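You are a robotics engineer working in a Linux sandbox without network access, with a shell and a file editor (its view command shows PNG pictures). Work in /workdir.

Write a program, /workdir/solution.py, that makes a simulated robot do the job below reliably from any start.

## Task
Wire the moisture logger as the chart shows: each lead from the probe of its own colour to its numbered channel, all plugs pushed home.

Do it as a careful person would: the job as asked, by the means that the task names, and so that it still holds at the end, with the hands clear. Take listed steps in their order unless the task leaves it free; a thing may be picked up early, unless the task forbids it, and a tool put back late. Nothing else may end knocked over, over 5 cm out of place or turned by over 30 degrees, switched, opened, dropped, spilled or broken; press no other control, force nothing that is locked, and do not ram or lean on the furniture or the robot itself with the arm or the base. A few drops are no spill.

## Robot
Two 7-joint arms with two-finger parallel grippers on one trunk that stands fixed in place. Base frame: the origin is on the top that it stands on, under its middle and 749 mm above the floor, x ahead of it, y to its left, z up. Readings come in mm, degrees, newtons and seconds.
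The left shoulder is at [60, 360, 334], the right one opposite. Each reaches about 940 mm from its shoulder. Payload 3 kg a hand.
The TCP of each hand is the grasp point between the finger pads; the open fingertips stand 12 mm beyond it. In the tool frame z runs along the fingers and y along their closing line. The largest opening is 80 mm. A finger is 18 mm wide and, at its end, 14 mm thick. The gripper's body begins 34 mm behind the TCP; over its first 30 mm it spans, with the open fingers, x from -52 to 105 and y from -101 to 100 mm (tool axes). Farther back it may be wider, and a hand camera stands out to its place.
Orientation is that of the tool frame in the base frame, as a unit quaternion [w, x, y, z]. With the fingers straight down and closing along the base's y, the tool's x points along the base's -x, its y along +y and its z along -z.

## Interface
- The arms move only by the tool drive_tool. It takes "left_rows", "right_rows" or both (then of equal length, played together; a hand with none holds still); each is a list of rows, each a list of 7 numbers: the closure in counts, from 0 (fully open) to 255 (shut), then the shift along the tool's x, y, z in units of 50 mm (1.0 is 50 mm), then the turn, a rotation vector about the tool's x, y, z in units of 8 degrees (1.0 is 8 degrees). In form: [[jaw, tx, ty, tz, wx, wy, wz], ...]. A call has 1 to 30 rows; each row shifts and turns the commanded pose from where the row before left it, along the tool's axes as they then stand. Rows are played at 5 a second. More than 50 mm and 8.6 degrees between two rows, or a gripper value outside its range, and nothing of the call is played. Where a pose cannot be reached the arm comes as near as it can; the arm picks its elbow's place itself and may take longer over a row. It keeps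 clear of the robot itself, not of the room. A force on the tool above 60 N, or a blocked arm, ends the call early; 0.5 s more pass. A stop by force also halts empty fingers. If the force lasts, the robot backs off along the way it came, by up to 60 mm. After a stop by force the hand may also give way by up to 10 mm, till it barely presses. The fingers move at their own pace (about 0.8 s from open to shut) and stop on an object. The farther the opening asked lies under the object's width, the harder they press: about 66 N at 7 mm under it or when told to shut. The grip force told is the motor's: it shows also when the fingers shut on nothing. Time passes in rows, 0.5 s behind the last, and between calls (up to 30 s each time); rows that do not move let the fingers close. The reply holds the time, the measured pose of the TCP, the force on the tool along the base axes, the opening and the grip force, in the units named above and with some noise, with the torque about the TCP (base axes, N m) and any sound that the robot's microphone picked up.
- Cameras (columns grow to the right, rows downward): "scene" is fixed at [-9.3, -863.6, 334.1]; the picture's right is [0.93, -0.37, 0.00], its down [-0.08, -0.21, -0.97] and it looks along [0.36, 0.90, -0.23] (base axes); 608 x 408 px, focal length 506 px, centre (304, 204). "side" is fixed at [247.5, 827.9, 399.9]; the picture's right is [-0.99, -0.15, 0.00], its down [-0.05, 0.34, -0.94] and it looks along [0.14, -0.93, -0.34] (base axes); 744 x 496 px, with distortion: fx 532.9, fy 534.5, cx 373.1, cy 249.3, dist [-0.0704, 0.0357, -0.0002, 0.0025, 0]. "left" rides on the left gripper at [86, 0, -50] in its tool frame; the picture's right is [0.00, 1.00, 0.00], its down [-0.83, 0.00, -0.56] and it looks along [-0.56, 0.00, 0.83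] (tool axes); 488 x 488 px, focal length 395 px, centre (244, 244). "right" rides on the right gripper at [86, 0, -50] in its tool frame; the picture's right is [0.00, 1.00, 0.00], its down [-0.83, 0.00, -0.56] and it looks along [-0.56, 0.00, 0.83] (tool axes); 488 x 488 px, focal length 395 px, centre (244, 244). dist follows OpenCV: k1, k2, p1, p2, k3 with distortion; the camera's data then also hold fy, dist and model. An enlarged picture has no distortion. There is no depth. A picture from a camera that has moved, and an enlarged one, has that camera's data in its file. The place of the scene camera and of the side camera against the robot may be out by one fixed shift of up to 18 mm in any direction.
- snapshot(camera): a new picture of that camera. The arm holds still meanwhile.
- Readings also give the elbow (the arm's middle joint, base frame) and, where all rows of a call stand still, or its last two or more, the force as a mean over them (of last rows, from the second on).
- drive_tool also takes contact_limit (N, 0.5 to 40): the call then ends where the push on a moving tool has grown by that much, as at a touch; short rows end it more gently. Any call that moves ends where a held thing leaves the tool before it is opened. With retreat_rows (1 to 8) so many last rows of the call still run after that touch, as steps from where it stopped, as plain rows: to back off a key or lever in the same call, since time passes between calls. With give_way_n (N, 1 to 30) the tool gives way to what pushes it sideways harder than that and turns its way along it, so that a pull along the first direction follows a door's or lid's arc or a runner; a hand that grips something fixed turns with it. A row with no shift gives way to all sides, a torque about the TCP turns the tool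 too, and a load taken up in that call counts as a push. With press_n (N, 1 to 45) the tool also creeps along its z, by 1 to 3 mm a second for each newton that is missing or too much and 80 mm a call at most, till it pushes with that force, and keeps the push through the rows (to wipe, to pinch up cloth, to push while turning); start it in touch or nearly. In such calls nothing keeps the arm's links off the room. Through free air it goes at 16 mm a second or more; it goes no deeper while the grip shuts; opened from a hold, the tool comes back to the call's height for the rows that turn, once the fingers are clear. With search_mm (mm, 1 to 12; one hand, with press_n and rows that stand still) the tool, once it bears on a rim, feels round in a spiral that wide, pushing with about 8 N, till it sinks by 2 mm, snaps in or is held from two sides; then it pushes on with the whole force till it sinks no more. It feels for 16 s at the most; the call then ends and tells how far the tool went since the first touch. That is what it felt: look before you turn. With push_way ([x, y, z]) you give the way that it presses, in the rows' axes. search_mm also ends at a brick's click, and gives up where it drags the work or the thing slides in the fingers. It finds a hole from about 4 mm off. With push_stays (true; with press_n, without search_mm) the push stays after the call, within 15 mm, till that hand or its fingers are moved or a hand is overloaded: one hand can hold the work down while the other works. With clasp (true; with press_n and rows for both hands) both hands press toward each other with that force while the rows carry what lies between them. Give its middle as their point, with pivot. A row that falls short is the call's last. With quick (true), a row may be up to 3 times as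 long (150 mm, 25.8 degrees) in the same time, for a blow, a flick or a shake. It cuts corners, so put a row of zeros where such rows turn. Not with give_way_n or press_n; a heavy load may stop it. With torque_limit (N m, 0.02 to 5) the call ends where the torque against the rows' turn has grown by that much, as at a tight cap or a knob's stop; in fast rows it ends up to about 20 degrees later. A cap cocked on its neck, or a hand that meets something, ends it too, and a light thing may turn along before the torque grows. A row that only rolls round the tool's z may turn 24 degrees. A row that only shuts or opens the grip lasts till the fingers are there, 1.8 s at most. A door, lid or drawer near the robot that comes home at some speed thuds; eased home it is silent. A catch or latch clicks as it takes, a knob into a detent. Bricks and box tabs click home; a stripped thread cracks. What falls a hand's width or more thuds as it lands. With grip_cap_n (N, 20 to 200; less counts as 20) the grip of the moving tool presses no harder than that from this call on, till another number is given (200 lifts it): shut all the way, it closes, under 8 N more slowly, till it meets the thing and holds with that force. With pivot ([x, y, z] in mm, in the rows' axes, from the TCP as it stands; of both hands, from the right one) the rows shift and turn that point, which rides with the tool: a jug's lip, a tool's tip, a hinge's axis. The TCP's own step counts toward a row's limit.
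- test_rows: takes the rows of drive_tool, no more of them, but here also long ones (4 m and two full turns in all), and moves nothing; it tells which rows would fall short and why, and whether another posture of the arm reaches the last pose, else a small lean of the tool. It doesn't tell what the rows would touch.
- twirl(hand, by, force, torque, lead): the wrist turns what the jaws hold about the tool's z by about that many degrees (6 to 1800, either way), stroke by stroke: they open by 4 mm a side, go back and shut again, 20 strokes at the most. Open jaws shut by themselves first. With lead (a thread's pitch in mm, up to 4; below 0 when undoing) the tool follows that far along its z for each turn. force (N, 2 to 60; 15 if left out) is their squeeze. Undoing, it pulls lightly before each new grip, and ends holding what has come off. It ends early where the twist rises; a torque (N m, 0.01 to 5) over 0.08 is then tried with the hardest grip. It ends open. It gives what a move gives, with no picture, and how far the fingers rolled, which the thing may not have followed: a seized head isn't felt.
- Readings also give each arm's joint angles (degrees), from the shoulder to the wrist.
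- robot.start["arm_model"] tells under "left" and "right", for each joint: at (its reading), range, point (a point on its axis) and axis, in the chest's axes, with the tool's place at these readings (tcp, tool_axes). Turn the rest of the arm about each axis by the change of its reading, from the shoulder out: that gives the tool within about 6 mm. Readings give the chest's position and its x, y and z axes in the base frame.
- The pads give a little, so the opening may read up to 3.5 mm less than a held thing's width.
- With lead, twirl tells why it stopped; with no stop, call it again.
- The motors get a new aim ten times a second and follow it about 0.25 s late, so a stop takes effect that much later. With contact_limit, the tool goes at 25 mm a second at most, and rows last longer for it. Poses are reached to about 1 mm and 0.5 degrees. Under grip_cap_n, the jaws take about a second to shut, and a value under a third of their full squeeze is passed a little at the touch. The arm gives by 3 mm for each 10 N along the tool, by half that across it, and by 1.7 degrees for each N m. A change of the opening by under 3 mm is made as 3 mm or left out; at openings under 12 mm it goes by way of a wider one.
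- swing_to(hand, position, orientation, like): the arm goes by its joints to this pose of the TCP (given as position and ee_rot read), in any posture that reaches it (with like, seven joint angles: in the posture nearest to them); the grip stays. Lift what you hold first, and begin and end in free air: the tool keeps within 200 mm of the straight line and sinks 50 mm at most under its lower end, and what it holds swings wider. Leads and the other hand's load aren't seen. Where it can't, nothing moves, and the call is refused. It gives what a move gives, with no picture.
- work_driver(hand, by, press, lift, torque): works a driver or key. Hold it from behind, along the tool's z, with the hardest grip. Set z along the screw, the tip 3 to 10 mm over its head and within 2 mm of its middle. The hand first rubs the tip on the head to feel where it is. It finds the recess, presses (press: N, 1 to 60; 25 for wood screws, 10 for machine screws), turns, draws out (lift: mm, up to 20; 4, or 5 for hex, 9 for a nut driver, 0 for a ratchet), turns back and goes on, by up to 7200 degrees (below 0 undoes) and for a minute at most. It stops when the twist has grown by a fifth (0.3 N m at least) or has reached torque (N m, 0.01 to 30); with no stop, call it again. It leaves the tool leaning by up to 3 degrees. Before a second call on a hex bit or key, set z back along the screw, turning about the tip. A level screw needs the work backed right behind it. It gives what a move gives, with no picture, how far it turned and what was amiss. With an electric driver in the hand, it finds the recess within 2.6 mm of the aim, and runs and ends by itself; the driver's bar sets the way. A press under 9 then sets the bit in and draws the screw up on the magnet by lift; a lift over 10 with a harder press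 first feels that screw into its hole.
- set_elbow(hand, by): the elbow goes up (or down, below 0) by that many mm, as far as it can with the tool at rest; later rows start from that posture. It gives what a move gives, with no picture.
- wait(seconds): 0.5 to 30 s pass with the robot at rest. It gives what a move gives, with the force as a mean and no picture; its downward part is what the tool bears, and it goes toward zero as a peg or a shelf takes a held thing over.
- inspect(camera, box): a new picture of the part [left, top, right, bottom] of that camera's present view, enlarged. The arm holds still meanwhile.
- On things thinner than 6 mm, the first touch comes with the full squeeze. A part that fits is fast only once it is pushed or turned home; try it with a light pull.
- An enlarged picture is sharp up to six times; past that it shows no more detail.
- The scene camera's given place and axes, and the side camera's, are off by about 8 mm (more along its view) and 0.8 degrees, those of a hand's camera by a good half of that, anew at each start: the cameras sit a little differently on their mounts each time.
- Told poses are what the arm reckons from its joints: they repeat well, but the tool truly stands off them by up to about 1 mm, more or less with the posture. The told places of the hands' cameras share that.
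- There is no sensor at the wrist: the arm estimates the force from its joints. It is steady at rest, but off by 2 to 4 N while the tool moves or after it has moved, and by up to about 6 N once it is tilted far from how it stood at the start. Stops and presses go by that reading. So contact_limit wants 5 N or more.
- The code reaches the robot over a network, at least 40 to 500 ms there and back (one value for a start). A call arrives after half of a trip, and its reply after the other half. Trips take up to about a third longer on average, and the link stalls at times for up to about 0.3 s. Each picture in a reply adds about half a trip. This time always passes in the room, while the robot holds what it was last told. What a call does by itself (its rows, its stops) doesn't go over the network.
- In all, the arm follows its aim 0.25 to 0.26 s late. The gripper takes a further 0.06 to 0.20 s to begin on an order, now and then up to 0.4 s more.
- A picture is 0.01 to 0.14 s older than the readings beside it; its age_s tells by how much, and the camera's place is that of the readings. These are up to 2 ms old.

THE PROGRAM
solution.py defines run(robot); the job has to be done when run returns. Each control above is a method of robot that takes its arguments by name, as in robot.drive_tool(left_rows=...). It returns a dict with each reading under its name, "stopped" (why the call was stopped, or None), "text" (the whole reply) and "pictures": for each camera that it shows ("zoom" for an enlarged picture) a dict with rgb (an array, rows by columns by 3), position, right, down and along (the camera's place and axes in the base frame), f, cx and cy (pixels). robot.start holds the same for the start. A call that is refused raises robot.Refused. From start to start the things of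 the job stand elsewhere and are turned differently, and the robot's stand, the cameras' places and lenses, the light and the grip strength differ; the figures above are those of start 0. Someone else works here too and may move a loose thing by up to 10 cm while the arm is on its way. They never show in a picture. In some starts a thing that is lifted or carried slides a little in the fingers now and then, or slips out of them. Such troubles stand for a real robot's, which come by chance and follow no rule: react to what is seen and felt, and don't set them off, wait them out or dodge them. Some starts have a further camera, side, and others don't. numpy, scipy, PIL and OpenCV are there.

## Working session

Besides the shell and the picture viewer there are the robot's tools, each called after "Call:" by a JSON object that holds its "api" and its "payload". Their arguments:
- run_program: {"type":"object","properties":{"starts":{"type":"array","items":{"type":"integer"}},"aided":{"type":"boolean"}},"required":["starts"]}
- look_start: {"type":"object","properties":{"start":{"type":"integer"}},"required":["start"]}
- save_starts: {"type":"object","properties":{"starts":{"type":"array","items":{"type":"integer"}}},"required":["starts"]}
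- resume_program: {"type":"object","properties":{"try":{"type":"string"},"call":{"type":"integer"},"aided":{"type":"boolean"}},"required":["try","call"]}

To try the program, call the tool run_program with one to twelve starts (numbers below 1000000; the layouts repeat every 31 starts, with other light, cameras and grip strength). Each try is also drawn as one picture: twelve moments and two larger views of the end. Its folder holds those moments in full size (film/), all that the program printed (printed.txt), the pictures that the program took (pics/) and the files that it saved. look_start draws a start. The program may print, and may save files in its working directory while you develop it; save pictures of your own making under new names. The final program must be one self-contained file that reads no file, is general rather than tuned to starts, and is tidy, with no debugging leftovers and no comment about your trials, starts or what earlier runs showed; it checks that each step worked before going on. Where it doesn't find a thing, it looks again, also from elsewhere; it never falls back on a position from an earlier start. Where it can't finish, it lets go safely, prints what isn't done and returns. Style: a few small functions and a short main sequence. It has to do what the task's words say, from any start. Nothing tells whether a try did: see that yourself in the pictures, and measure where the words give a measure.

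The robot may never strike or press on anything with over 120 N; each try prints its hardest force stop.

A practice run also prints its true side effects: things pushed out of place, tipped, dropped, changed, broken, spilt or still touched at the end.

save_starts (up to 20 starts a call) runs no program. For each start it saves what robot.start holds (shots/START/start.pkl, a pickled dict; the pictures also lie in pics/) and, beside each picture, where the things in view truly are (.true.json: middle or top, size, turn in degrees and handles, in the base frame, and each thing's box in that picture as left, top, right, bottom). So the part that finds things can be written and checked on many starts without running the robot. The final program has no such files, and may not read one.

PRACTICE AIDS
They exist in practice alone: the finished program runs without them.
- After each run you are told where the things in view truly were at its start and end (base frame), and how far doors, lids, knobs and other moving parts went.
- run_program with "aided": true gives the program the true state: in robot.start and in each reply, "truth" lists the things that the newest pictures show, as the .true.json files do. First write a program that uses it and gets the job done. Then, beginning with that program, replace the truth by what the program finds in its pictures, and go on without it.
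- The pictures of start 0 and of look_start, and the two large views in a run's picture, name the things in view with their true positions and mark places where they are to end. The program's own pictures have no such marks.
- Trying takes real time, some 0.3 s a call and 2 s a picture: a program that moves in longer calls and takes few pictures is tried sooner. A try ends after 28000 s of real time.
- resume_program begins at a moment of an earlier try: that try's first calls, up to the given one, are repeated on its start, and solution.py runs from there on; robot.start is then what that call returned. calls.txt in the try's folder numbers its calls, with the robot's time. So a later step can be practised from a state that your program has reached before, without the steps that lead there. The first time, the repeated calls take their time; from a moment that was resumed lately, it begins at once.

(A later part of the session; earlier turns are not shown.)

View /workdir/v/a.png

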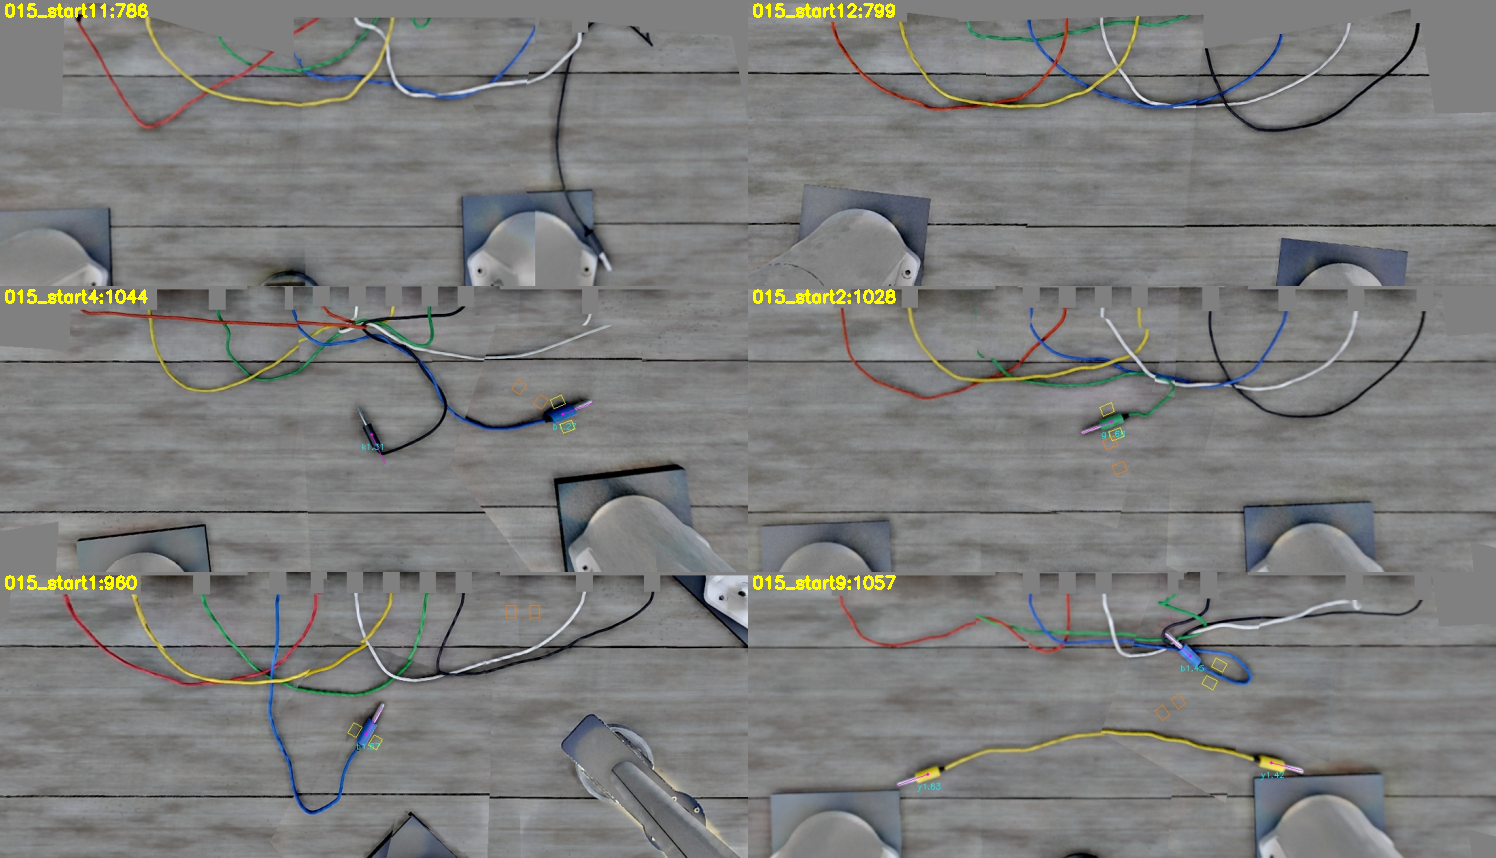

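```bash
cd /workdir && wc -l src/* && cat src/a_base.py src/b_arm.py
```

```text
  113 src/a_base.py
  146 src/b_arm.py
  145 src/c_rig.py
  126 src/d_table.py
  172 src/e_plan.py
  146 src/f_act.py
  848 total
"""Wire the moisture logger: every lead from the probe of its colour to the channel on the chart.

Lengths are in mm and angles in degrees. Places are in the bench frame unless they are called base.
"""
import itertools
from collections import namedtuple

import cv2
import numpy as np
from scipy import ndimage
from scipy.optimize import least_squares, linear_sum_assignment
from scipy.spatial.transform import Rotation

COLOURS = ("red", "yellow", "green", "blue", "white", "black")
WHITE, BLACK = 4, 5
# The log of each colour's red, green and blue against the table's.
TINTS = np.array([[0.3, -0.55, -0.5], [0.35, 0.25, -0.7], [-0.65, 0.2, -0.25],
                  [-0.7, -0.2, 0.4], [0.45, 0.55, 0.6], [-0.8, -0.7, -0.6]])
UP = np.array([0.0, 0.0, 1.0])
FLAT = np.array([1.0, 1.0, 0.0])

SOCKET_HEIGHT = 48.0
CHANNEL_PLACES = 120.0 - 48.0 * np.arange(6)
BARREL_HALF = 17.0
RUN_UP = 39.0
CORD_LENGTH = 460.0

CAMERA_PLACE = np.array([86.4, 0.0, -50.5])
CAMERA_WAY = np.array([-0.5625, 0.0, 0.8268])
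LOOK_DOWN = -34.0
CARRY_HEIGHT = 92.0
TRAVEL_HEIGHT = 340.0


# ---------------------------------------------------------------- geometry

def heading(yaw):
    yaw = np.radians(yaw)
    return np.stack([np.cos(yaw), np.sin(yaw), 0 * yaw], -1)


def yaw_of(way):
    return np.degrees(np.arctan2(way[..., 1], way[..., 0]))


def wrap(angle, low=-180.0):
    return (angle - low) % 360.0 + low


def length(way):
    return np.linalg.norm(way, axis=-1)


def grid(*ranges):
    return np.stack(np.meshgrid(*ranges, indexing="ij"), -1).squeeze().astype(float)


def disc(radius):
    steps = np.arange(-int(radius), int(radius) + 1)
    return (length(grid(steps, steps)) <= radius).astype(np.uint8)


def tool_axes(yaw, lean=0.0, flip=0.0):
    """Fingers down, leaning to point toward yaw. The camera is behind them, or ahead with a flip of 180."""
    return Rotation.from_euler("ZYZ", [yaw, 180.0 - lean, flip], degrees=True).as_matrix()


class Bench:
    """The work's frame: on the table under the middle of the logger's face, x into it, y to the left."""

    def __init__(self, origin=(0, 0, 0), yaw=0.0):
        self.set(origin, yaw)

    def set(self, origin, yaw):
        self.origin, self.yaw = np.array(origin, float), yaw
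        self.axes = np.array([heading(yaw), heading(yaw + 90), UP])

    def base(self, points):
        return self.origin + points @ self.axes

    def local(self, points):
        return (points - self.origin) @ self.axes.T

    def on_robot(self, points):
        """Whether points are over or behind the feet of the robot's arms or of its trunk."""
        x, y, _ = self.base(points).T
        return ((x < 162) & (abs(y) > 262)) | ((x < 85) & (abs(y) < 60 + np.maximum(-x, 0)))


class View:
    """A hand camera's picture. The arm's mount is the camera's shift and turn from its told place."""

    def __init__(self, picture, arm):
        self.picture, self.arm, self.rgb = picture, arm, picture["rgb"]

    def camera(self):
        axes = np.array([self.picture[way] for way in ("right", "down", "along")]).T
        turn = Rotation.from_rotvec(self.arm.mount[3:], degrees=True).as_matrix()
        place = self.picture["position"] + axes @ self.arm.mount[:3]
        return self.arm.bench.local(place), self.arm.bench.axes @ axes @ turn

    def project(self, points):
        place, axes = self.camera()
        seen = (points - place) @ axes
        centre = np.array([self.picture["cx"], self.picture["cy"]]) - 0.5
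        return seen[..., :2] / np.maximum(seen[..., 2:], 1.0) * self.picture["f"] + centre

    def sample(self, points):
        """The colours at a grid of points; NaN outside the picture and behind the open fingers."""
        image = self.rgb.astype(np.float32)
        image[-160:, :145] = image[-160:, -145:] = np.nan
        pixels = np.clip(self.project(points), -9, 9999).astype(np.float32)
        return cv2.remap(image, pixels, None, cv2.INTER_LINEAR, borderValue=(np.nan,) * 3)


# ---------------------------------------------------------------- arms

class Arm:
    """One arm with its hand and camera. A pose is a place and the tool's axes as columns."""

    def __init__(self, robot, hand, bench):
        self.robot, self.hand, self.bench = robot, hand, bench
        self.side = 1 if hand == "left" else -1
        self.reply = robot.start
        self.mount = np.zeros(6)
        self.opening = 80.0
        self.parked = False
        self.other = None

    @property
    def shoulder(self):
        start = self.robot.start
        return self.bench.local(np.add(start["arm_model"][self.hand]["point"][0], start["chest position"]))

    @property
    def place(self):
        return self.bench.local(np.array(self.reply[f"{self.hand}_position"], float))

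    @property
    def axes(self):
        return self.bench.axes @ Rotation.from_quat(np.roll(self.reply[f"{self.hand}_ee_rot"], -1)).as_matrix()

    def holds(self, grip):
        return grip.widths[0] < self.reply[f"{self.hand}_grip_width"] < grip.widths[1]

    def posture(self, places, axes):
        """About how far the wrist is from the shoulder at poses, and how the last joint stands."""
        x, y, z = np.einsum("...i,...ij->j...", places - 207 * axes[..., 2] - self.shoulder, axes)
        return np.hypot(np.hypot(x, y) - 88, z), wrap(-self.side * np.degrees(np.arctan2(y, -x)), -225)

    def strain(self, *poses):
        """0 where the arm goes through these poses with ease, over 1 where it can't."""
        places, axes = map(np.array, zip(*poses))
        stretch, roll = self.posture(places, axes)
        gap = length((places - 120 * axes[..., 2] - self.other.shoulder) * FLAT).min()
        return max(0, (360 - stretch.min()) / 165, (stretch.max() - 620) / 85, (280 - gap) / 125,
                   (abs(roll + 45).max() - 115) / 44, 2 * (abs(np.diff(roll)) > 180).any())

    def rows(self, poses, step, turn_step=8.0):
        rows, place, axes = [], self.place, self.axes
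        for goal, goal_axes in poses:
            turn = Rotation.from_matrix(axes.T @ goal_axes).as_rotvec(degrees=True)
            count = int(max(length(goal - place) / step, length(turn) / turn_step)) + 1
            for k in range(count):
                now = axes @ Rotation.from_rotvec(turn * k / count, degrees=True).as_matrix()
                rows.append([*((goal - place) @ now / count / 50), *(turn / count / 8)])
            place, axes = goal, goal_axes
        return rows

    def command(self, rows):
        return {f"{self.hand}_rows": [[255 * (1 - self.opening / 80), *map(float, row)] for row in rows]}

    def drive(self, rows, **options):
        self.reply = self.robot.drive_tool(**self.command(rows), **options)
        return not self.reply["stopped"] and "out of reach" not in self.reply["text"]

    def move(self, *poses, step=45.0, **options):
        """Go through the poses in straight lines; tell whether the hand got to the last."""
        rows = self.rows(poses, step)
        return all(self.drive(rows[first:first + 30], **options) for first in range(0, len(rows), 30))

    def can_move(self, *poses):
        return "every row is in reach" in self.robot.test_rows(**self.command(self.rows(poses, 400, 90)))["text"]

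    def set_fingers(self, opening, **options):
        self.opening = opening
        self.drive([np.zeros(6)], **options)

    def rise(self):
        """Go up to the height from which swings clear the work; if need be slowly, or off to one side."""
        outward = heading(yaw_of(self.place - self.shoulder))
        for step, shift in ((45, 0), (15, 0), (15, 60), (15, -60)):
            if self.place[2] < TRAVEL_HEIGHT - 30:
                above = self.place + max(0, 130 - self.place[2]) * UP
                self.move((above, self.axes), (self.overhead(above + shift * outward), self.axes), step=step)
        return self.place[2] > 200

    def overhead(self, place):
        """The nearest place at the travel height that is within easy reach and clear of the other arm."""
        for arm, least, most in ((self.other, 320, np.inf), (self, 310, 640)):
            way = (place - arm.shoulder) * FLAT
            place = place - way + way * np.clip(length(way), least, most) / length(way)
        return place + max(0, TRAVEL_HEIGHT - place[2]) * UP

    def swing_once(self, place, axes):
        bearing = wrap(yaw_of(place - self.shoulder) + self.bench.yaw)
        like = np.array([-self.side * bearing, 0, 0, 130, 0, 60, self.posture(place, axes)[1]])
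        turn = np.roll(Rotation.from_matrix(self.bench.axes.T @ axes).as_quat(), 1)
        try:
            self.reply = self.robot.swing_to(hand=self.hand, position=self.bench.base(place).tolist(),
                                             orientation=turn.tolist(), like=like.tolist())
        except self.robot.Refused:
            return False
        return length(self.place - place) < 10

    def swing(self, place, axes):
        """Go by the joints, elbow up, to a pose high over the place; in two steps where one won't do."""
        self.parked = False
        if not self.rise():
            return False
        place = self.overhead(place)
        if self.swing_once(place, axes):
            return True
        halfway = self.overhead((self.place + place + self.shoulder) / 3 + 40 * UP)
        return self.swing_once(halfway, tool_axes(yaw_of(halfway - self.shoulder))) and self.swing_once(place, axes)

    def park(self):
        """Hold the hand up high, over the other arm's way and well off the wall behind the logger."""
        if not self.parked:
            yaw = -self.side * np.degrees(np.arccos(np.clip((-60 - self.shoulder[0]) / 330, -1, 1)))
            self.swing(self.shoulder + 330 * heading(yaw) + 390 * UP, tool_axes(yaw))
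            self.parked = True

    def approach(self, place, axes):
        self.other.park()
        return self.swing(place, axes)

    def viewpoint(self, target, distance, yaw, lean):
        """A pose within easy reach at which the camera has the target in the middle of its picture."""
        axes = tool_axes(yaw, lean)
        sight = axes @ (CAMERA_PLACE + distance * CAMERA_WAY)
        place = self.overhead(target - sight) * FLAT + (target - sight) * UP
        return place, Rotation.align_vectors([target - place], [sight])[0].as_matrix() @ axes

    def look_from(self, place, axes):
        """A picture from this pose, or from as near to it as the arm gets."""
        if self.swing(place, axes) and length(place - self.place) > 30:
            self.move((place, axes))
        self.set_fingers(80.0)
        return View(self.robot.snapshot(camera=self.hand)["pictures"][self.hand], self)

    def look(self, *aim):
        self.other.park()
        return self.look_from(*self.viewpoint(*aim))


def look_with_either(arm, *aim):
    """A picture by this arm, unless only the other one gets to the viewpoint."""
    return min(arm, arm.other, key=lambda arm: max(0.9, arm.strain(arm.viewpoint(*aim)))).look(*aim)
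```

```bash
cd /workdir && cat src/e_plan.py
```

```text
# ---------------------------------------------------------------- choosing a grip

Grip = namedtuple("Grip", "turns skew leans shifts tips opening widths squeeze cost")
FIRM = Grip([0], 0, [0, -16, 8, 16], [-3, -9, 4], 0.0, 21, (11, 14.5), 200, 0)
BY_SIDES = Grip([0, 180], 18, [0, 16, 34], [0, -9], 0.0, 25, (10, 15), 40, 2)
BY_ENDS = Grip([90, -90], 18, [0, 18, 34], [0, -6], 9.5, 45, (29, 38), 40, 2.3)
BY_CORD = Grip([0], 0, [0], [0], 0.0, 15, (1.5, 6), 20, 3)

Hold = namedtuple("Hold", "cost arm plug grip behind place yaw lean flip")
HAND_BODY = np.vstack([part.reshape(-1, 3) for part in (
    *(grid([-x, x], np.linspace(-101, 101, 15), z) for x, z in ((21, -34), (27, -50), (32, -90))),
    *(grid(x, [-18, 0, 18], z) for x, z in ((-52, -45), (-42, -45), (-32, -45), (50, -60), (74, -56), (95, -44))))])


def is_clear(pose, opening, arm, filled):
    """Whether the hand keeps off the table, the logger, the probes, the robot and the plugs that are in."""
    fingers = np.vstack([grid([-9, 9], [-opening / 2 - 14, opening / 2 + 14], 12),
                         grid([-13, 13], [-opening / 2 - 20, opening / 2 + 20], -25)]).reshape(-1, 3)
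    points = pose[0] + np.vstack([HAND_BODY, fingers]) @ pose[1].T
    x, y, z = points.T
    plugged = (x > -65) & (abs(y[:, None] - [socket.y for socket in filled]) < 11).any(1)
    top = np.select([(x > -3) & (abs(y) < 155), (x > -3) & (abs(y) < 435), plugged, (x > -6) & (abs(y) < 435)],
                    [105.5, 71, 56, 35], -9)
    on_robot = arm.bench.on_robot(points) & (z < 35) | (length((points - arm.other.shoulder) * FLAT) < 95)
    return (z > top).all() and z[:len(HAND_BODY)].min() > 13 and not on_robot.any()


def pose_of(hold):
    return hold.place, tool_axes(hold.yaw, hold.lean, hold.flip)


def raised(pose, height):
    return pose[0] * FLAT + height * UP, pose[1]


def shifted(pose, x=0.0, z=0.0):
    return pose[0] + [x, 0, z], pose[1]


def turning(turn, roll=0.0):
    return Rotation.from_euler("zx", [turn, roll], degrees=True).as_matrix()


def route(hold, goal, turn, roll=0.0):
    """The hand's poses from a hold to a goal: low, off the logger while it turns, and round its own shoulder."""
    centre = hold.arm.shoulder * FLAT
    ways = np.linspace(*np.minimum([hold.place, goal], [-125, np.inf, 0]), 5) - centre
    bow = np.minimum(centre + ways * np.maximum(1, 390 / length(ways))[:, None], [-65, np.inf, 0])
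    places = [hold.place, *(np.vstack([hold.place, bow, goal]) * FLAT + CARRY_HEIGHT * UP), goal]
    return [(place, turning(turn * share, roll * share) @ pose_of(hold)[1])
            for place, share in zip(places, np.clip(np.arange(-2, 7) / 4, 0, 1))]


def crowding(table, plug, grip, place, yaw):
    """0 where no lead is in the way of the fingers, 1 or more where they have no room."""
    sweep = patch(range(-10, 11, 2), np.arange(grip.widths[1] / 2 + 3, grip.opening / 2 + 15))
    in_the_way = read_map(table.other_plugs[plug.colour], place, yaw, sweep) / 0.03
    if grip is not BY_CORD:
        in_the_way += 4 * max(0, 0.9 - read_map(table.layers[plug.colour], plug.place, plug.yaw, table.BARREL))
    if grip is not BY_ENDS:
        cords = read_map(table.leads, place, yaw, sweep) / 0.04
        in_the_way += min(cords, 0.7) if grip is BY_SIDES else cords
    return in_the_way


def holds(table, plug, arms, filled):
    """All the ways to take hold of a plug, or of its cord, that have room and are in reach."""
    spots = [(grip, 0, plug.place, plug.yaw) for grip in (FIRM, BY_SIDES, BY_ENDS)]
    for grip, behind, spot, way in spots + [(BY_CORD, *spot) for spot in table.trace_cord(plug)]:
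        for turn, skew, shift in itertools.product(grip.turns, {0, grip.skew}, grip.shifts):
            skew = np.clip(wrap(-2 * (way + turn)) / 2, -skew, skew)
            yaw = way + turn + skew
            place = (spot + shift * heading(yaw)) * FLAT
            crowd = crowding(table, plug, grip, place, yaw)
            if crowd >= 1:
                continue
            cost = grip.cost + 1.5 * crowd + behind / 90 + abs(skew) / 20 + abs(shift - grip.shifts[0]) / 20
            for arm, lean, flip in itertools.product(arms, grip.leans, (0, 180)):
                axes = tool_axes(yaw, lean, flip)
                pose = place + (grip.tips + abs(axes[2]) @ [9, 0, 12]) * UP, axes
                strain = arm.strain(pose)
                if strain < 1 and is_clear(pose, grip.opening, arm, filled):
                    yield Hold(cost + strain + abs(lean) / 80, arm, plug, grip, behind, pose[0], yaw, lean, flip)


def staleness(hold, tries):
    """Grows with every earlier try at the same plug, the more the more it was like this one."""
    return sum(0.4 + (length(old.place - hold.place) < 35) * (1.2 + 3 * (old.arm is hold.arm and old.flip == hold.flip))
               for old in tries if old.grip is hold.grip and old.plug.socket == hold.plug.socket)


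def turn_home(plug):
    """The turn that points a plug at the logger without curling its cord."""
    return -wrap(plug.yaw, -90 if plug.is_left else -270)


def roll_at(socket, arms):
    """How far the hand rolls about the plug, to keep off an arm's foot that stands beside the socket."""
    return sum(37 * arm.side for arm in arms if length(arm.shoulder * FLAT - [0, socket.y, 0]) < 215)


def route_to_socket(hold):
    """The hand's poses until the pin stands just before its socket."""
    turn, place = turn_home(hold.plug), np.array([-BARREL_HALF - RUN_UP, hold.plug.socket.y, SOCKET_HEIGHT - 1])
    roll = roll_at(hold.plug.socket, (hold.arm, hold.arm.other))
    return route(hold, place + turning(turn, roll) @ (hold.place - hold.plug.place), turn, roll)


def is_workable(hold, poses, filled):
    if hold.grip is FIRM:
        poses = [*poses, shifted(poses[-1], x=RUN_UP)]
    return (hold.arm.strain(*poses) < 1
            and all(is_clear(pose, hold.grip.opening, hold.arm, filled) for pose in poses[:1:-1]))


def is_handy(plug, arms, filled):
    """Whether a plug that lay so could go straight into its socket."""
    for lean, flip, arm in itertools.product(FIRM.leans, (0, 180), arms):
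        hold = Hold(0, arm, plug, FIRM, 0, plug.place - 3 * heading(plug.yaw) + 8 * UP, plug.yaw, lean, flip)
        if (arm.strain(pose_of(hold)) < 0.6 and is_clear(shifted(pose_of(hold), x=15), FIRM.opening, arm, filled)
                and is_workable(hold, route_to_socket(hold), filled)):
            return True
    return False


def route_to_rest(hold, spots, filled):
    """The hand's poses that leave the plug in the first of the spots where it lies handy, or None."""
    arm, plug = hold.arm, hold.plug
    for spot in spots:
        trailing = hold.behind > 100
        for turn in [wrap(yaw_of(plug.place - spot) - hold.yaw)] if trailing else [turn_home(plug) / 2, 0]:
            goal, yaw = spot + turning(turn) @ (hold.place - plug.place), plug.yaw + turn
            if trailing:
                yaw = hold.yaw + turn
                goal = spot * FLAT - hold.behind * heading(yaw) + hold.place * UP
            slack = all(length(goal - [-44, end.y, 0]) < CORD_LENGTH - hold.behind - 30
                        for end in filled if end.colour == plug.colour)
            if slack and abs(turn) < 100:
                poses = route(hold, goal, turn)
                if is_workable(hold, poses, filled) and is_handy(plug._replace(place=spot, yaw=yaw), (arm, arm.other), filled):
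                    return poses
    return None


def with_socket(plug, plugs, sockets, filled):
    """A lead's left end goes into the left one of its sockets, so that its cord makes no loop."""
    pair = sorted(socket for socket in sockets if socket.colour == plug.colour)
    mates = [mate for mate in plugs if mate.colour == plug.colour and mate is not plug]
    is_left = plug.place[1] > mates[0].place[1] if mates else plug.yaw > 0
    socket = (max if is_left else min)(socket for socket in pair if socket not in filled)
    return plug._replace(socket=socket, is_left=socket == pair[1])


def plans(table, plugs, arms, sockets, filled, tries):
    """Holds with their routes, the best first.

    Plugs near the logger go before wired leads cover them, and a cramped socket goes before its neighbour.
    """
    options = []
    for plug in (with_socket(plug, table.plugs, sockets, filled) for plug in plugs):
        wait = min(-plug.place[0], 220) / 33 + 0.6 * (plug.socket.y in CHANNEL_PLACES)
        wait += sum(30 for socket in sockets
                    if socket not in filled and roll_at(socket, arms) and 0 < abs(socket.y - plug.socket.y) < 100)
        for hold in holds(table, plug, arms, filled):
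            strain = hold.arm.strain(*route_to_socket(hold)) if hold.grip is FIRM else 0.3
            options.append((hold.cost + wait + strain + staleness(hold, tries) + 0.3 * hold.arm.parked, hold))
    for _, hold in sorted(options, key=lambda option: option[0]):
        poses = route_to_socket(hold) if hold.grip is FIRM else route_to_rest(hold, table.free_spots(hold.plug), filled)
        if poses and is_workable(hold, poses, filled):
            yield hold, poses
```

```bash
cd /workdir && cat src/f_act.py
```

```text
# ---------------------------------------------------------------- handling

def take(hold):
    """Lower the fingers until they touch, and shut them; tell whether they hold what they should."""
    arm, pose = hold.arm, pose_of(hold)
    if not arm.move(raised(pose, 130), raised(pose, 95)):
        return False
    if arm.move(shifted(pose, z=12), step=20, contact_limit=9):
        arm.move(shifted(pose, z=-3), step=3, contact_limit=6)
    arm.set_fingers(0.0, grip_cap_n=hold.grip.squeeze)
    dbg('  took', arm.place - hold.place, arm.reply[f"{arm.hand}_grip_width"]); dbg_snap(arm)
    return arm.holds(hold.grip)


def let_go(arm, opening):
    arm.set_fingers(opening)
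    along_fingers = UP - arm.axes[:, 1] * arm.axes[2, 1]
    arm.move((arm.place + (110 - arm.place[2]) * along_fingers, arm.axes), step=20, contact_limit=12)


def lay_down(arm, grip, poses):
    """Carry the plug through the poses; where it catches, lower it there."""
    arrived = arm.move(*poses, contact_limit=12)
    if not arrived and arm.holds(grip):
        arm.move(raised((arm.place, arm.axes), poses[-1][0][2]), step=10, contact_limit=6)
    dbg('  laid', arrived, arm.place - poses[-1][0], arm.reply[f"{arm.hand}_grip_width"]); dbg_snap(arm, not arrived)


def push(arm, force, **options):
    """Press the held plug toward the logger; tell whether it snapped in."""
    arm.drive(np.zeros((2, 6)), press_n=force, push_way=arm.axes[0].tolist(), **options)
    return "snap" in arm.reply["text"]


def push_home(arm, ready):
    """Feel for the socket and push. A pin that jams is lined up with the socket and pushed harder."""
    for force in (28, 45):
        arm.move(shifted(ready, x=arm.place[0] - ready[0][0]))
        snapped = push(arm, force, search_mm=7)
        dbg('  push', arm.place - ready[0] - [RUN_UP, 0, 0], snapped); dbg_snap(arm, not snapped)
        if snapped:
            return True
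    arm.move(shifted((arm.place, arm.axes), x=ready[0][0] - arm.place[0]), step=10)
    return False


def carry_out(hold, poses, filled):
    """Take the plug to its socket or its resting place, or else put it back."""
    arm = hold.arm
    if take(hold):
        poses = [shifted(pose, z=arm.place[2] - hold.place[2]) for pose in poses]
        if hold.grip is not FIRM:
            lay_down(arm, hold.grip, [*poses[1:-1], shifted(poses[-1], z=1)])
        elif arm.move(*poses[1:], contact_limit=12) and arm.holds(FIRM) and push_home(arm, poses[-1]):
            filled[hold.plug.socket] = arm, (arm.place, poses[-1][1])
        elif arm.holds(FIRM):
            dbg('  back from', arm.place); dbg_snap(arm, True)
            reached = np.argmin([length(place - arm.place) for place, _ in poses[:-1]])
            lay_down(arm, FIRM, [*poses[reached:0:-1], shifted(poses[0], z=1)])
    let_go(arm, hold.grip.opening + 2)


def get_ready(hold, poses):
    """Bring the hand over the hold; tell whether the arm can go the whole way from there."""
    there = hold.arm.approach(*poses[0])
    hold.arm.opening = hold.grip.opening
    return there and hold.arm.can_move(raised(poses[0], 130), *poses)


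def survey(arm, x):
    """Pictures of the whole field, from the end that is nearer to the hand."""
    stops = [(arm.side * y, lean) for y, lean in ((-340, -10), (-30, LOOK_DOWN), (300, LOOK_DOWN))]
    return [look_with_either(arm, [x, y, 0], 440, -90 * arm.side, lean)
            for y, lean in sorted(stops, reverse=bool(arm.place[1] > 0))]


def handle_one_plug(table, arms, sockets, filled, tries):
    """Look closely at the most pressing plug and move it on. Gives the arm that did, or None if there is none."""
    first = next(plans(table, table.plugs, arms, sockets, filled, tries), None)
    dbg_plan('plan', table, filled, first)
    if first is None:
        return None
    aim, arm = first[0], first[0].arm
    close = arm.look(aim.place, 230, yaw_of(aim.place - arm.shoulder) - 45 * arm.side, LOOK_DOWN)
    table = Table(table.views + [close], filled)
    same = [plug for plug in table.plugs if plug.colour == aim.plug.colour and length(plug.place - aim.plug.place) < 30]
    for hold, poses in itertools.islice(plans(table, same, arms, sockets, filled, tries), 3):
        dbg_plan(' close', table, filled, (hold, poses))
        tries.append(hold)
        if get_ready(hold, poses):
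            carry_out(hold, poses, filled)
            return hold.arm
        dbg('  NOT READY')
    tries.append(aim)
    return arm


def is_home(arm, pose):
    """Take hold of a plug that was put in and press it home once more; tell whether it is still there."""
    arm.approach(*pose)
    arm.opening = FIRM.opening + 2
    if not (arm.move(raised(pose, 130), raised(pose, 100)) and arm.move(pose, step=15, contact_limit=9)):
        return True
    arm.set_fingers(0.0, grip_cap_n=FIRM.squeeze)
    there = arm.holds(FIRM)
    if there:
        push(arm, 28)
    dbg('  ck' if there else 'GONE', int(pose[0][1]), (arm.place - pose[0])[0].round(1), 'SNAP' * ('snap' in arm.reply['text']))
    let_go(arm, FIRM.opening + 2)
    return there


def wire(arms, sockets):
    """Fill the sockets one by one and check them all at the end. Gives those that are filled."""
    filled, tries, arm, idle = {}, [], arms[0], 0
    for _ in range(36):
        table = Table(survey(arm, (-215, -130, -290)[idle // 2]), filled)
        worker = handle_one_plug(table, arms, sockets, filled, tries)
        arm, idle = (worker, 0) if worker else (arm.other, idle + 1)
        if len(filled) == len(sockets):
            filled = {socket: seat for socket, seat in sorted(filled.items(), key=lambda item: item[1][0].side)
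                      if roll_at(socket, arms) or is_home(*seat)}
        if len(filled) == len(sockets) or idle == 6:
            break
    return filled


def run(robot):
    bench = Bench()
    arms = [Arm(robot, "left", bench), Arm(robot, "right", bench)]
    arms[0].other, arms[1].other = arms[1], arms[0]
    sockets = locate_logger(arms) and (find_sockets(arms, 300) or find_sockets(arms, 330))
    if not sockets:
        print("Nothing is wired: the logger, the probes or the chart could not be made out.")
        return
    dbg(*['%s%d' % ('rygbwk'[c], round(y)) for c, y in sockets], arms[0].shoulder[:2], arms[1].shoulder[:2]); KEEP.update(bench=(bench.origin, bench.yaw), mounts={a.hand: a.mount for a in arms})
    filled = wire(arms, sockets)
    dbg_end(arms, sockets)
    for arm in arms:
        arm.park()
    for socket in sockets:
        if socket not in filled:
            print(f"Not done: the {COLOURS[socket.colour]} lead is not in its",
                  "channel." if socket.y in CHANNEL_PLACES else "probe.")
```

```bash
cd /workdir && cat src/d_table.py
```

```text
# ---------------------------------------------------------------- leads on the table

FIELD = grid(np.arange(-460, 0), np.arange(-620, 620), 6)
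Plug = namedtuple("Plug", "colour place yaw socket is_left", defaults=(None, None))


def patch(along, across):
    """Points to either side of a line, in its own frame."""
    return grid(np.array(along), np.union1d(across, np.negative(across))).reshape(-1, 2)


def read_map(layer, place, yaw, points):
    """The mean of a map of the field over a patch, for any number of places and yaws."""
    spots = (place[..., None, :] + points[:, :1] * heading(yaw)[..., None, :]
             + points[:, 1:] * heading(yaw + 90)[..., None, :] - FIELD[0, 0])
    return ndimage.map_coordinates(layer, [spots[..., 0], spots[..., 1]], order=1).mean(-1)


def tint_map(views, filled):
    """The field from above, each spot from the nearest camera, as tints against the table around it."""
    tints, nearest = np.zeros(FIELD.shape, np.float32), np.full(FIELD.shape[:2], np.inf)
    for view in views:
        rgb, rays = view.sample(FIELD), view.camera()[0] - FIELD
        raised = FIELD + rays * (SOCKET_HEIGHT - 6) / rays[..., 2:]
        rgb[(FIELD[..., 0] > -6) & (abs(FIELD[..., 1]) > 185)] = np.nan
        for socket in filled:
            rgb[(raised[..., 0] > -48) & (abs(raised[..., 1] - socket.y) < 11)] = np.nan
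        better = (length(rays) < nearest) & ~np.isnan(rgb[..., 0])
        if better[2::4, 2::4].any():
            coarse = rgb[2::4, 2::4]
            coarse = np.where(np.isnan(coarse), np.nanmedian(coarse, (0, 1)), coarse).astype(np.uint8)
            table = cv2.resize(cv2.medianBlur(coarse, 25), FIELD.shape[1::-1])
            tints[better] = np.log((rgb[better] + 4) / (table[better] + 4.0))
            nearest[better] = length(rays[better])
    return tints


def ramp(value, zero, one):
    return np.clip((value - zero) / (one - zero), 0, 1)


def colour_layers(tints):
    """For each colour a map, from 0 to 1, of how surely a spot shows it."""
    light = tints.mean(-1)
    hues = TINTS[:4] - TINTS[:4].mean(1, keepdims=True)
    gaudy = np.moveaxis(tints @ (hues.T / length(hues)), -1, 0)
    gaudy = ramp(gaudy / length(hues)[:, None, None], 0.33, 0.55) * (gaudy == gaudy.max(0))
    # Unlike a shadow, a black barrel is bluer than the wood; a black cord is narrow, but wider than a seam.
    barrel = ramp(light, 0, -0.2) * ramp(tints[..., 2] - tints[..., 0], 0.04, 0.12)
    seamless = cv2.morphologyEx(light, cv2.MORPH_CLOSE, disc(1.5))
    cord = ramp(seamless - 1.5 * cv2.morphologyEx(np.minimum(seamless, 0), cv2.MORPH_BLACKHAT, disc(5)), -0.8, -1.2)
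    plain = np.array([ramp(light, 0.12, 0.3), np.maximum(barrel, cord)])
    return np.concatenate([gaudy, plain * (1 - gaudy.max(0))], dtype=np.float32)


class Table:
    """What lies before the logger: the loose plugs, and maps of where leads are in the way."""
    BARREL = patch(range(-15, 16, 3), [0, 3, 6])
    BESIDE = np.vstack([patch(range(-15, 16, 3), [8.5]), patch([-22, -19, 19, 22], [6, 7])])
    PIN = patch(range(19, 45, 2), [0, 1])
    SLEEVE = patch(range(-24, -18), [0, 2])
    CORD = patch(range(-40, -28, 2), [0, 1])

    def __init__(self, views, filled):
        self.views = views
        self.layers = colour_layers(tint_map(views, filled))
        self.plugs = [plug for colour in range(6)
                      for plug in self.find_plugs(colour, 2 - sum(socket.colour == colour for socket in filled))]
        self.leads = (self.layers.max(0) > 0.7).astype(np.float32)
        self.other_plugs = np.zeros_like(self.layers)
        for plug, colour in itertools.product(self.plugs, range(6)):
            for stretch, width in (([-11, 11], 13), ([-24, 44], 6)):
                ends = np.rint(plug.place + np.outer(stretch, heading(plug.yaw)) - FIELD[0, 0]).astype(int)
                if colour != plug.colour:
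                    cv2.line(self.other_plugs[colour], *ends[:, 1::-1].tolist(), 1, width)

    def likeness(self, colour, place, yaw):
        parts = ((colour, self.BARREL, 1), (colour, self.BESIDE, -0.7), (colour, self.CORD, 0.2),
                 (WHITE, self.PIN, 0.25), (BLACK, self.SLEEVE, 0.3))
        return sum(weight * read_map(self.layers[layer], place, yaw, part) for layer, part, weight in parts)

    def best_fit(self, colour, places, yaws):
        scores = self.likeness(colour, places[:, None], yaws[None])
        k, j = np.unravel_index(scores.argmax(), scores.shape)
        return scores[k, j], Plug(colour, places[k], wrap(yaws[j]))

    def find_plugs(self, colour, count):
        """Up to so many plugs of a colour; a plug's place is the middle of its barrel, its yaw that of its pin."""
        places = FIELD[::3, ::3][cv2.blur(self.layers[colour], (11, 11))[::3, ::3] > 0.55]
        places = places[~self.views[0].arm.bench.on_robot(places)]
        for _ in range(count):
            if len(places):
                score, plug = self.best_fit(colour, places, np.arange(0, 360, 12))
                for step in (1.0, 0.3):
                    steps = step * np.arange(-3, 4)
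                    near = plug.place + grid(steps, steps, 0).reshape(-1, 3)
                    score, plug = self.best_fit(colour, near, plug.yaw + 2.5 * steps)
                places = places[length(places - plug.place) > 25]
                dbg_score(plug, score)
                if score > 1.0:
                    yield plug

    def trace_cord(self, plug):
        """Clearly seen spots of a plug's cord: how far from the plug, the place and the yaw toward the plug."""
        layer, place, yaw, unseen = self.layers[plug.colour], plug.place - 25 * heading(plug.yaw), plug.yaw, 0
        turns = np.arange(-40, 41, 4)
        for behind in range(30, 400, 5):
            scores = read_map(layer, place, yaw + turns, patch(range(-16, -3, 2), [0, 1, 2]))
            yaw = yaw + turns[np.argmax(scores - (turns / 60) ** 2)]
            place = place - 5 * heading(yaw)
            unseen = 0 if read_map(layer, place, yaw, patch([-5, 0, 5], [0, 1])) > 0.7 else unseen + 5
            if unseen > 80:
                return
            if not unseen and behind >= 45 and behind % 15 == 0:
                yield behind, place, wrap(yaw)

    def free_spots(self, plug):
        """Places to lay a plug down, the roomiest and nearest first."""
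        room = ndimage.distance_transform_edt(cv2.blur(self.leads * (self.layers[plug.colour] < 0.5), (4, 4)) < 0.6)
        spots, room = FIELD[::15, ::30].reshape(-1, 3), room[::15, ::30].ravel()
        away = length(spots - plug.place)
        cost = away / 8 + abs(spots[:, 1]) / 30 - np.minimum(room, 34)
        usable = (away > 45) & (room > 12) & (abs(spots[:, 0] + 230) < 110) & (abs(spots[:, 1]) < 450)
        return spots[usable][np.argsort(cost[usable])][:90]
```

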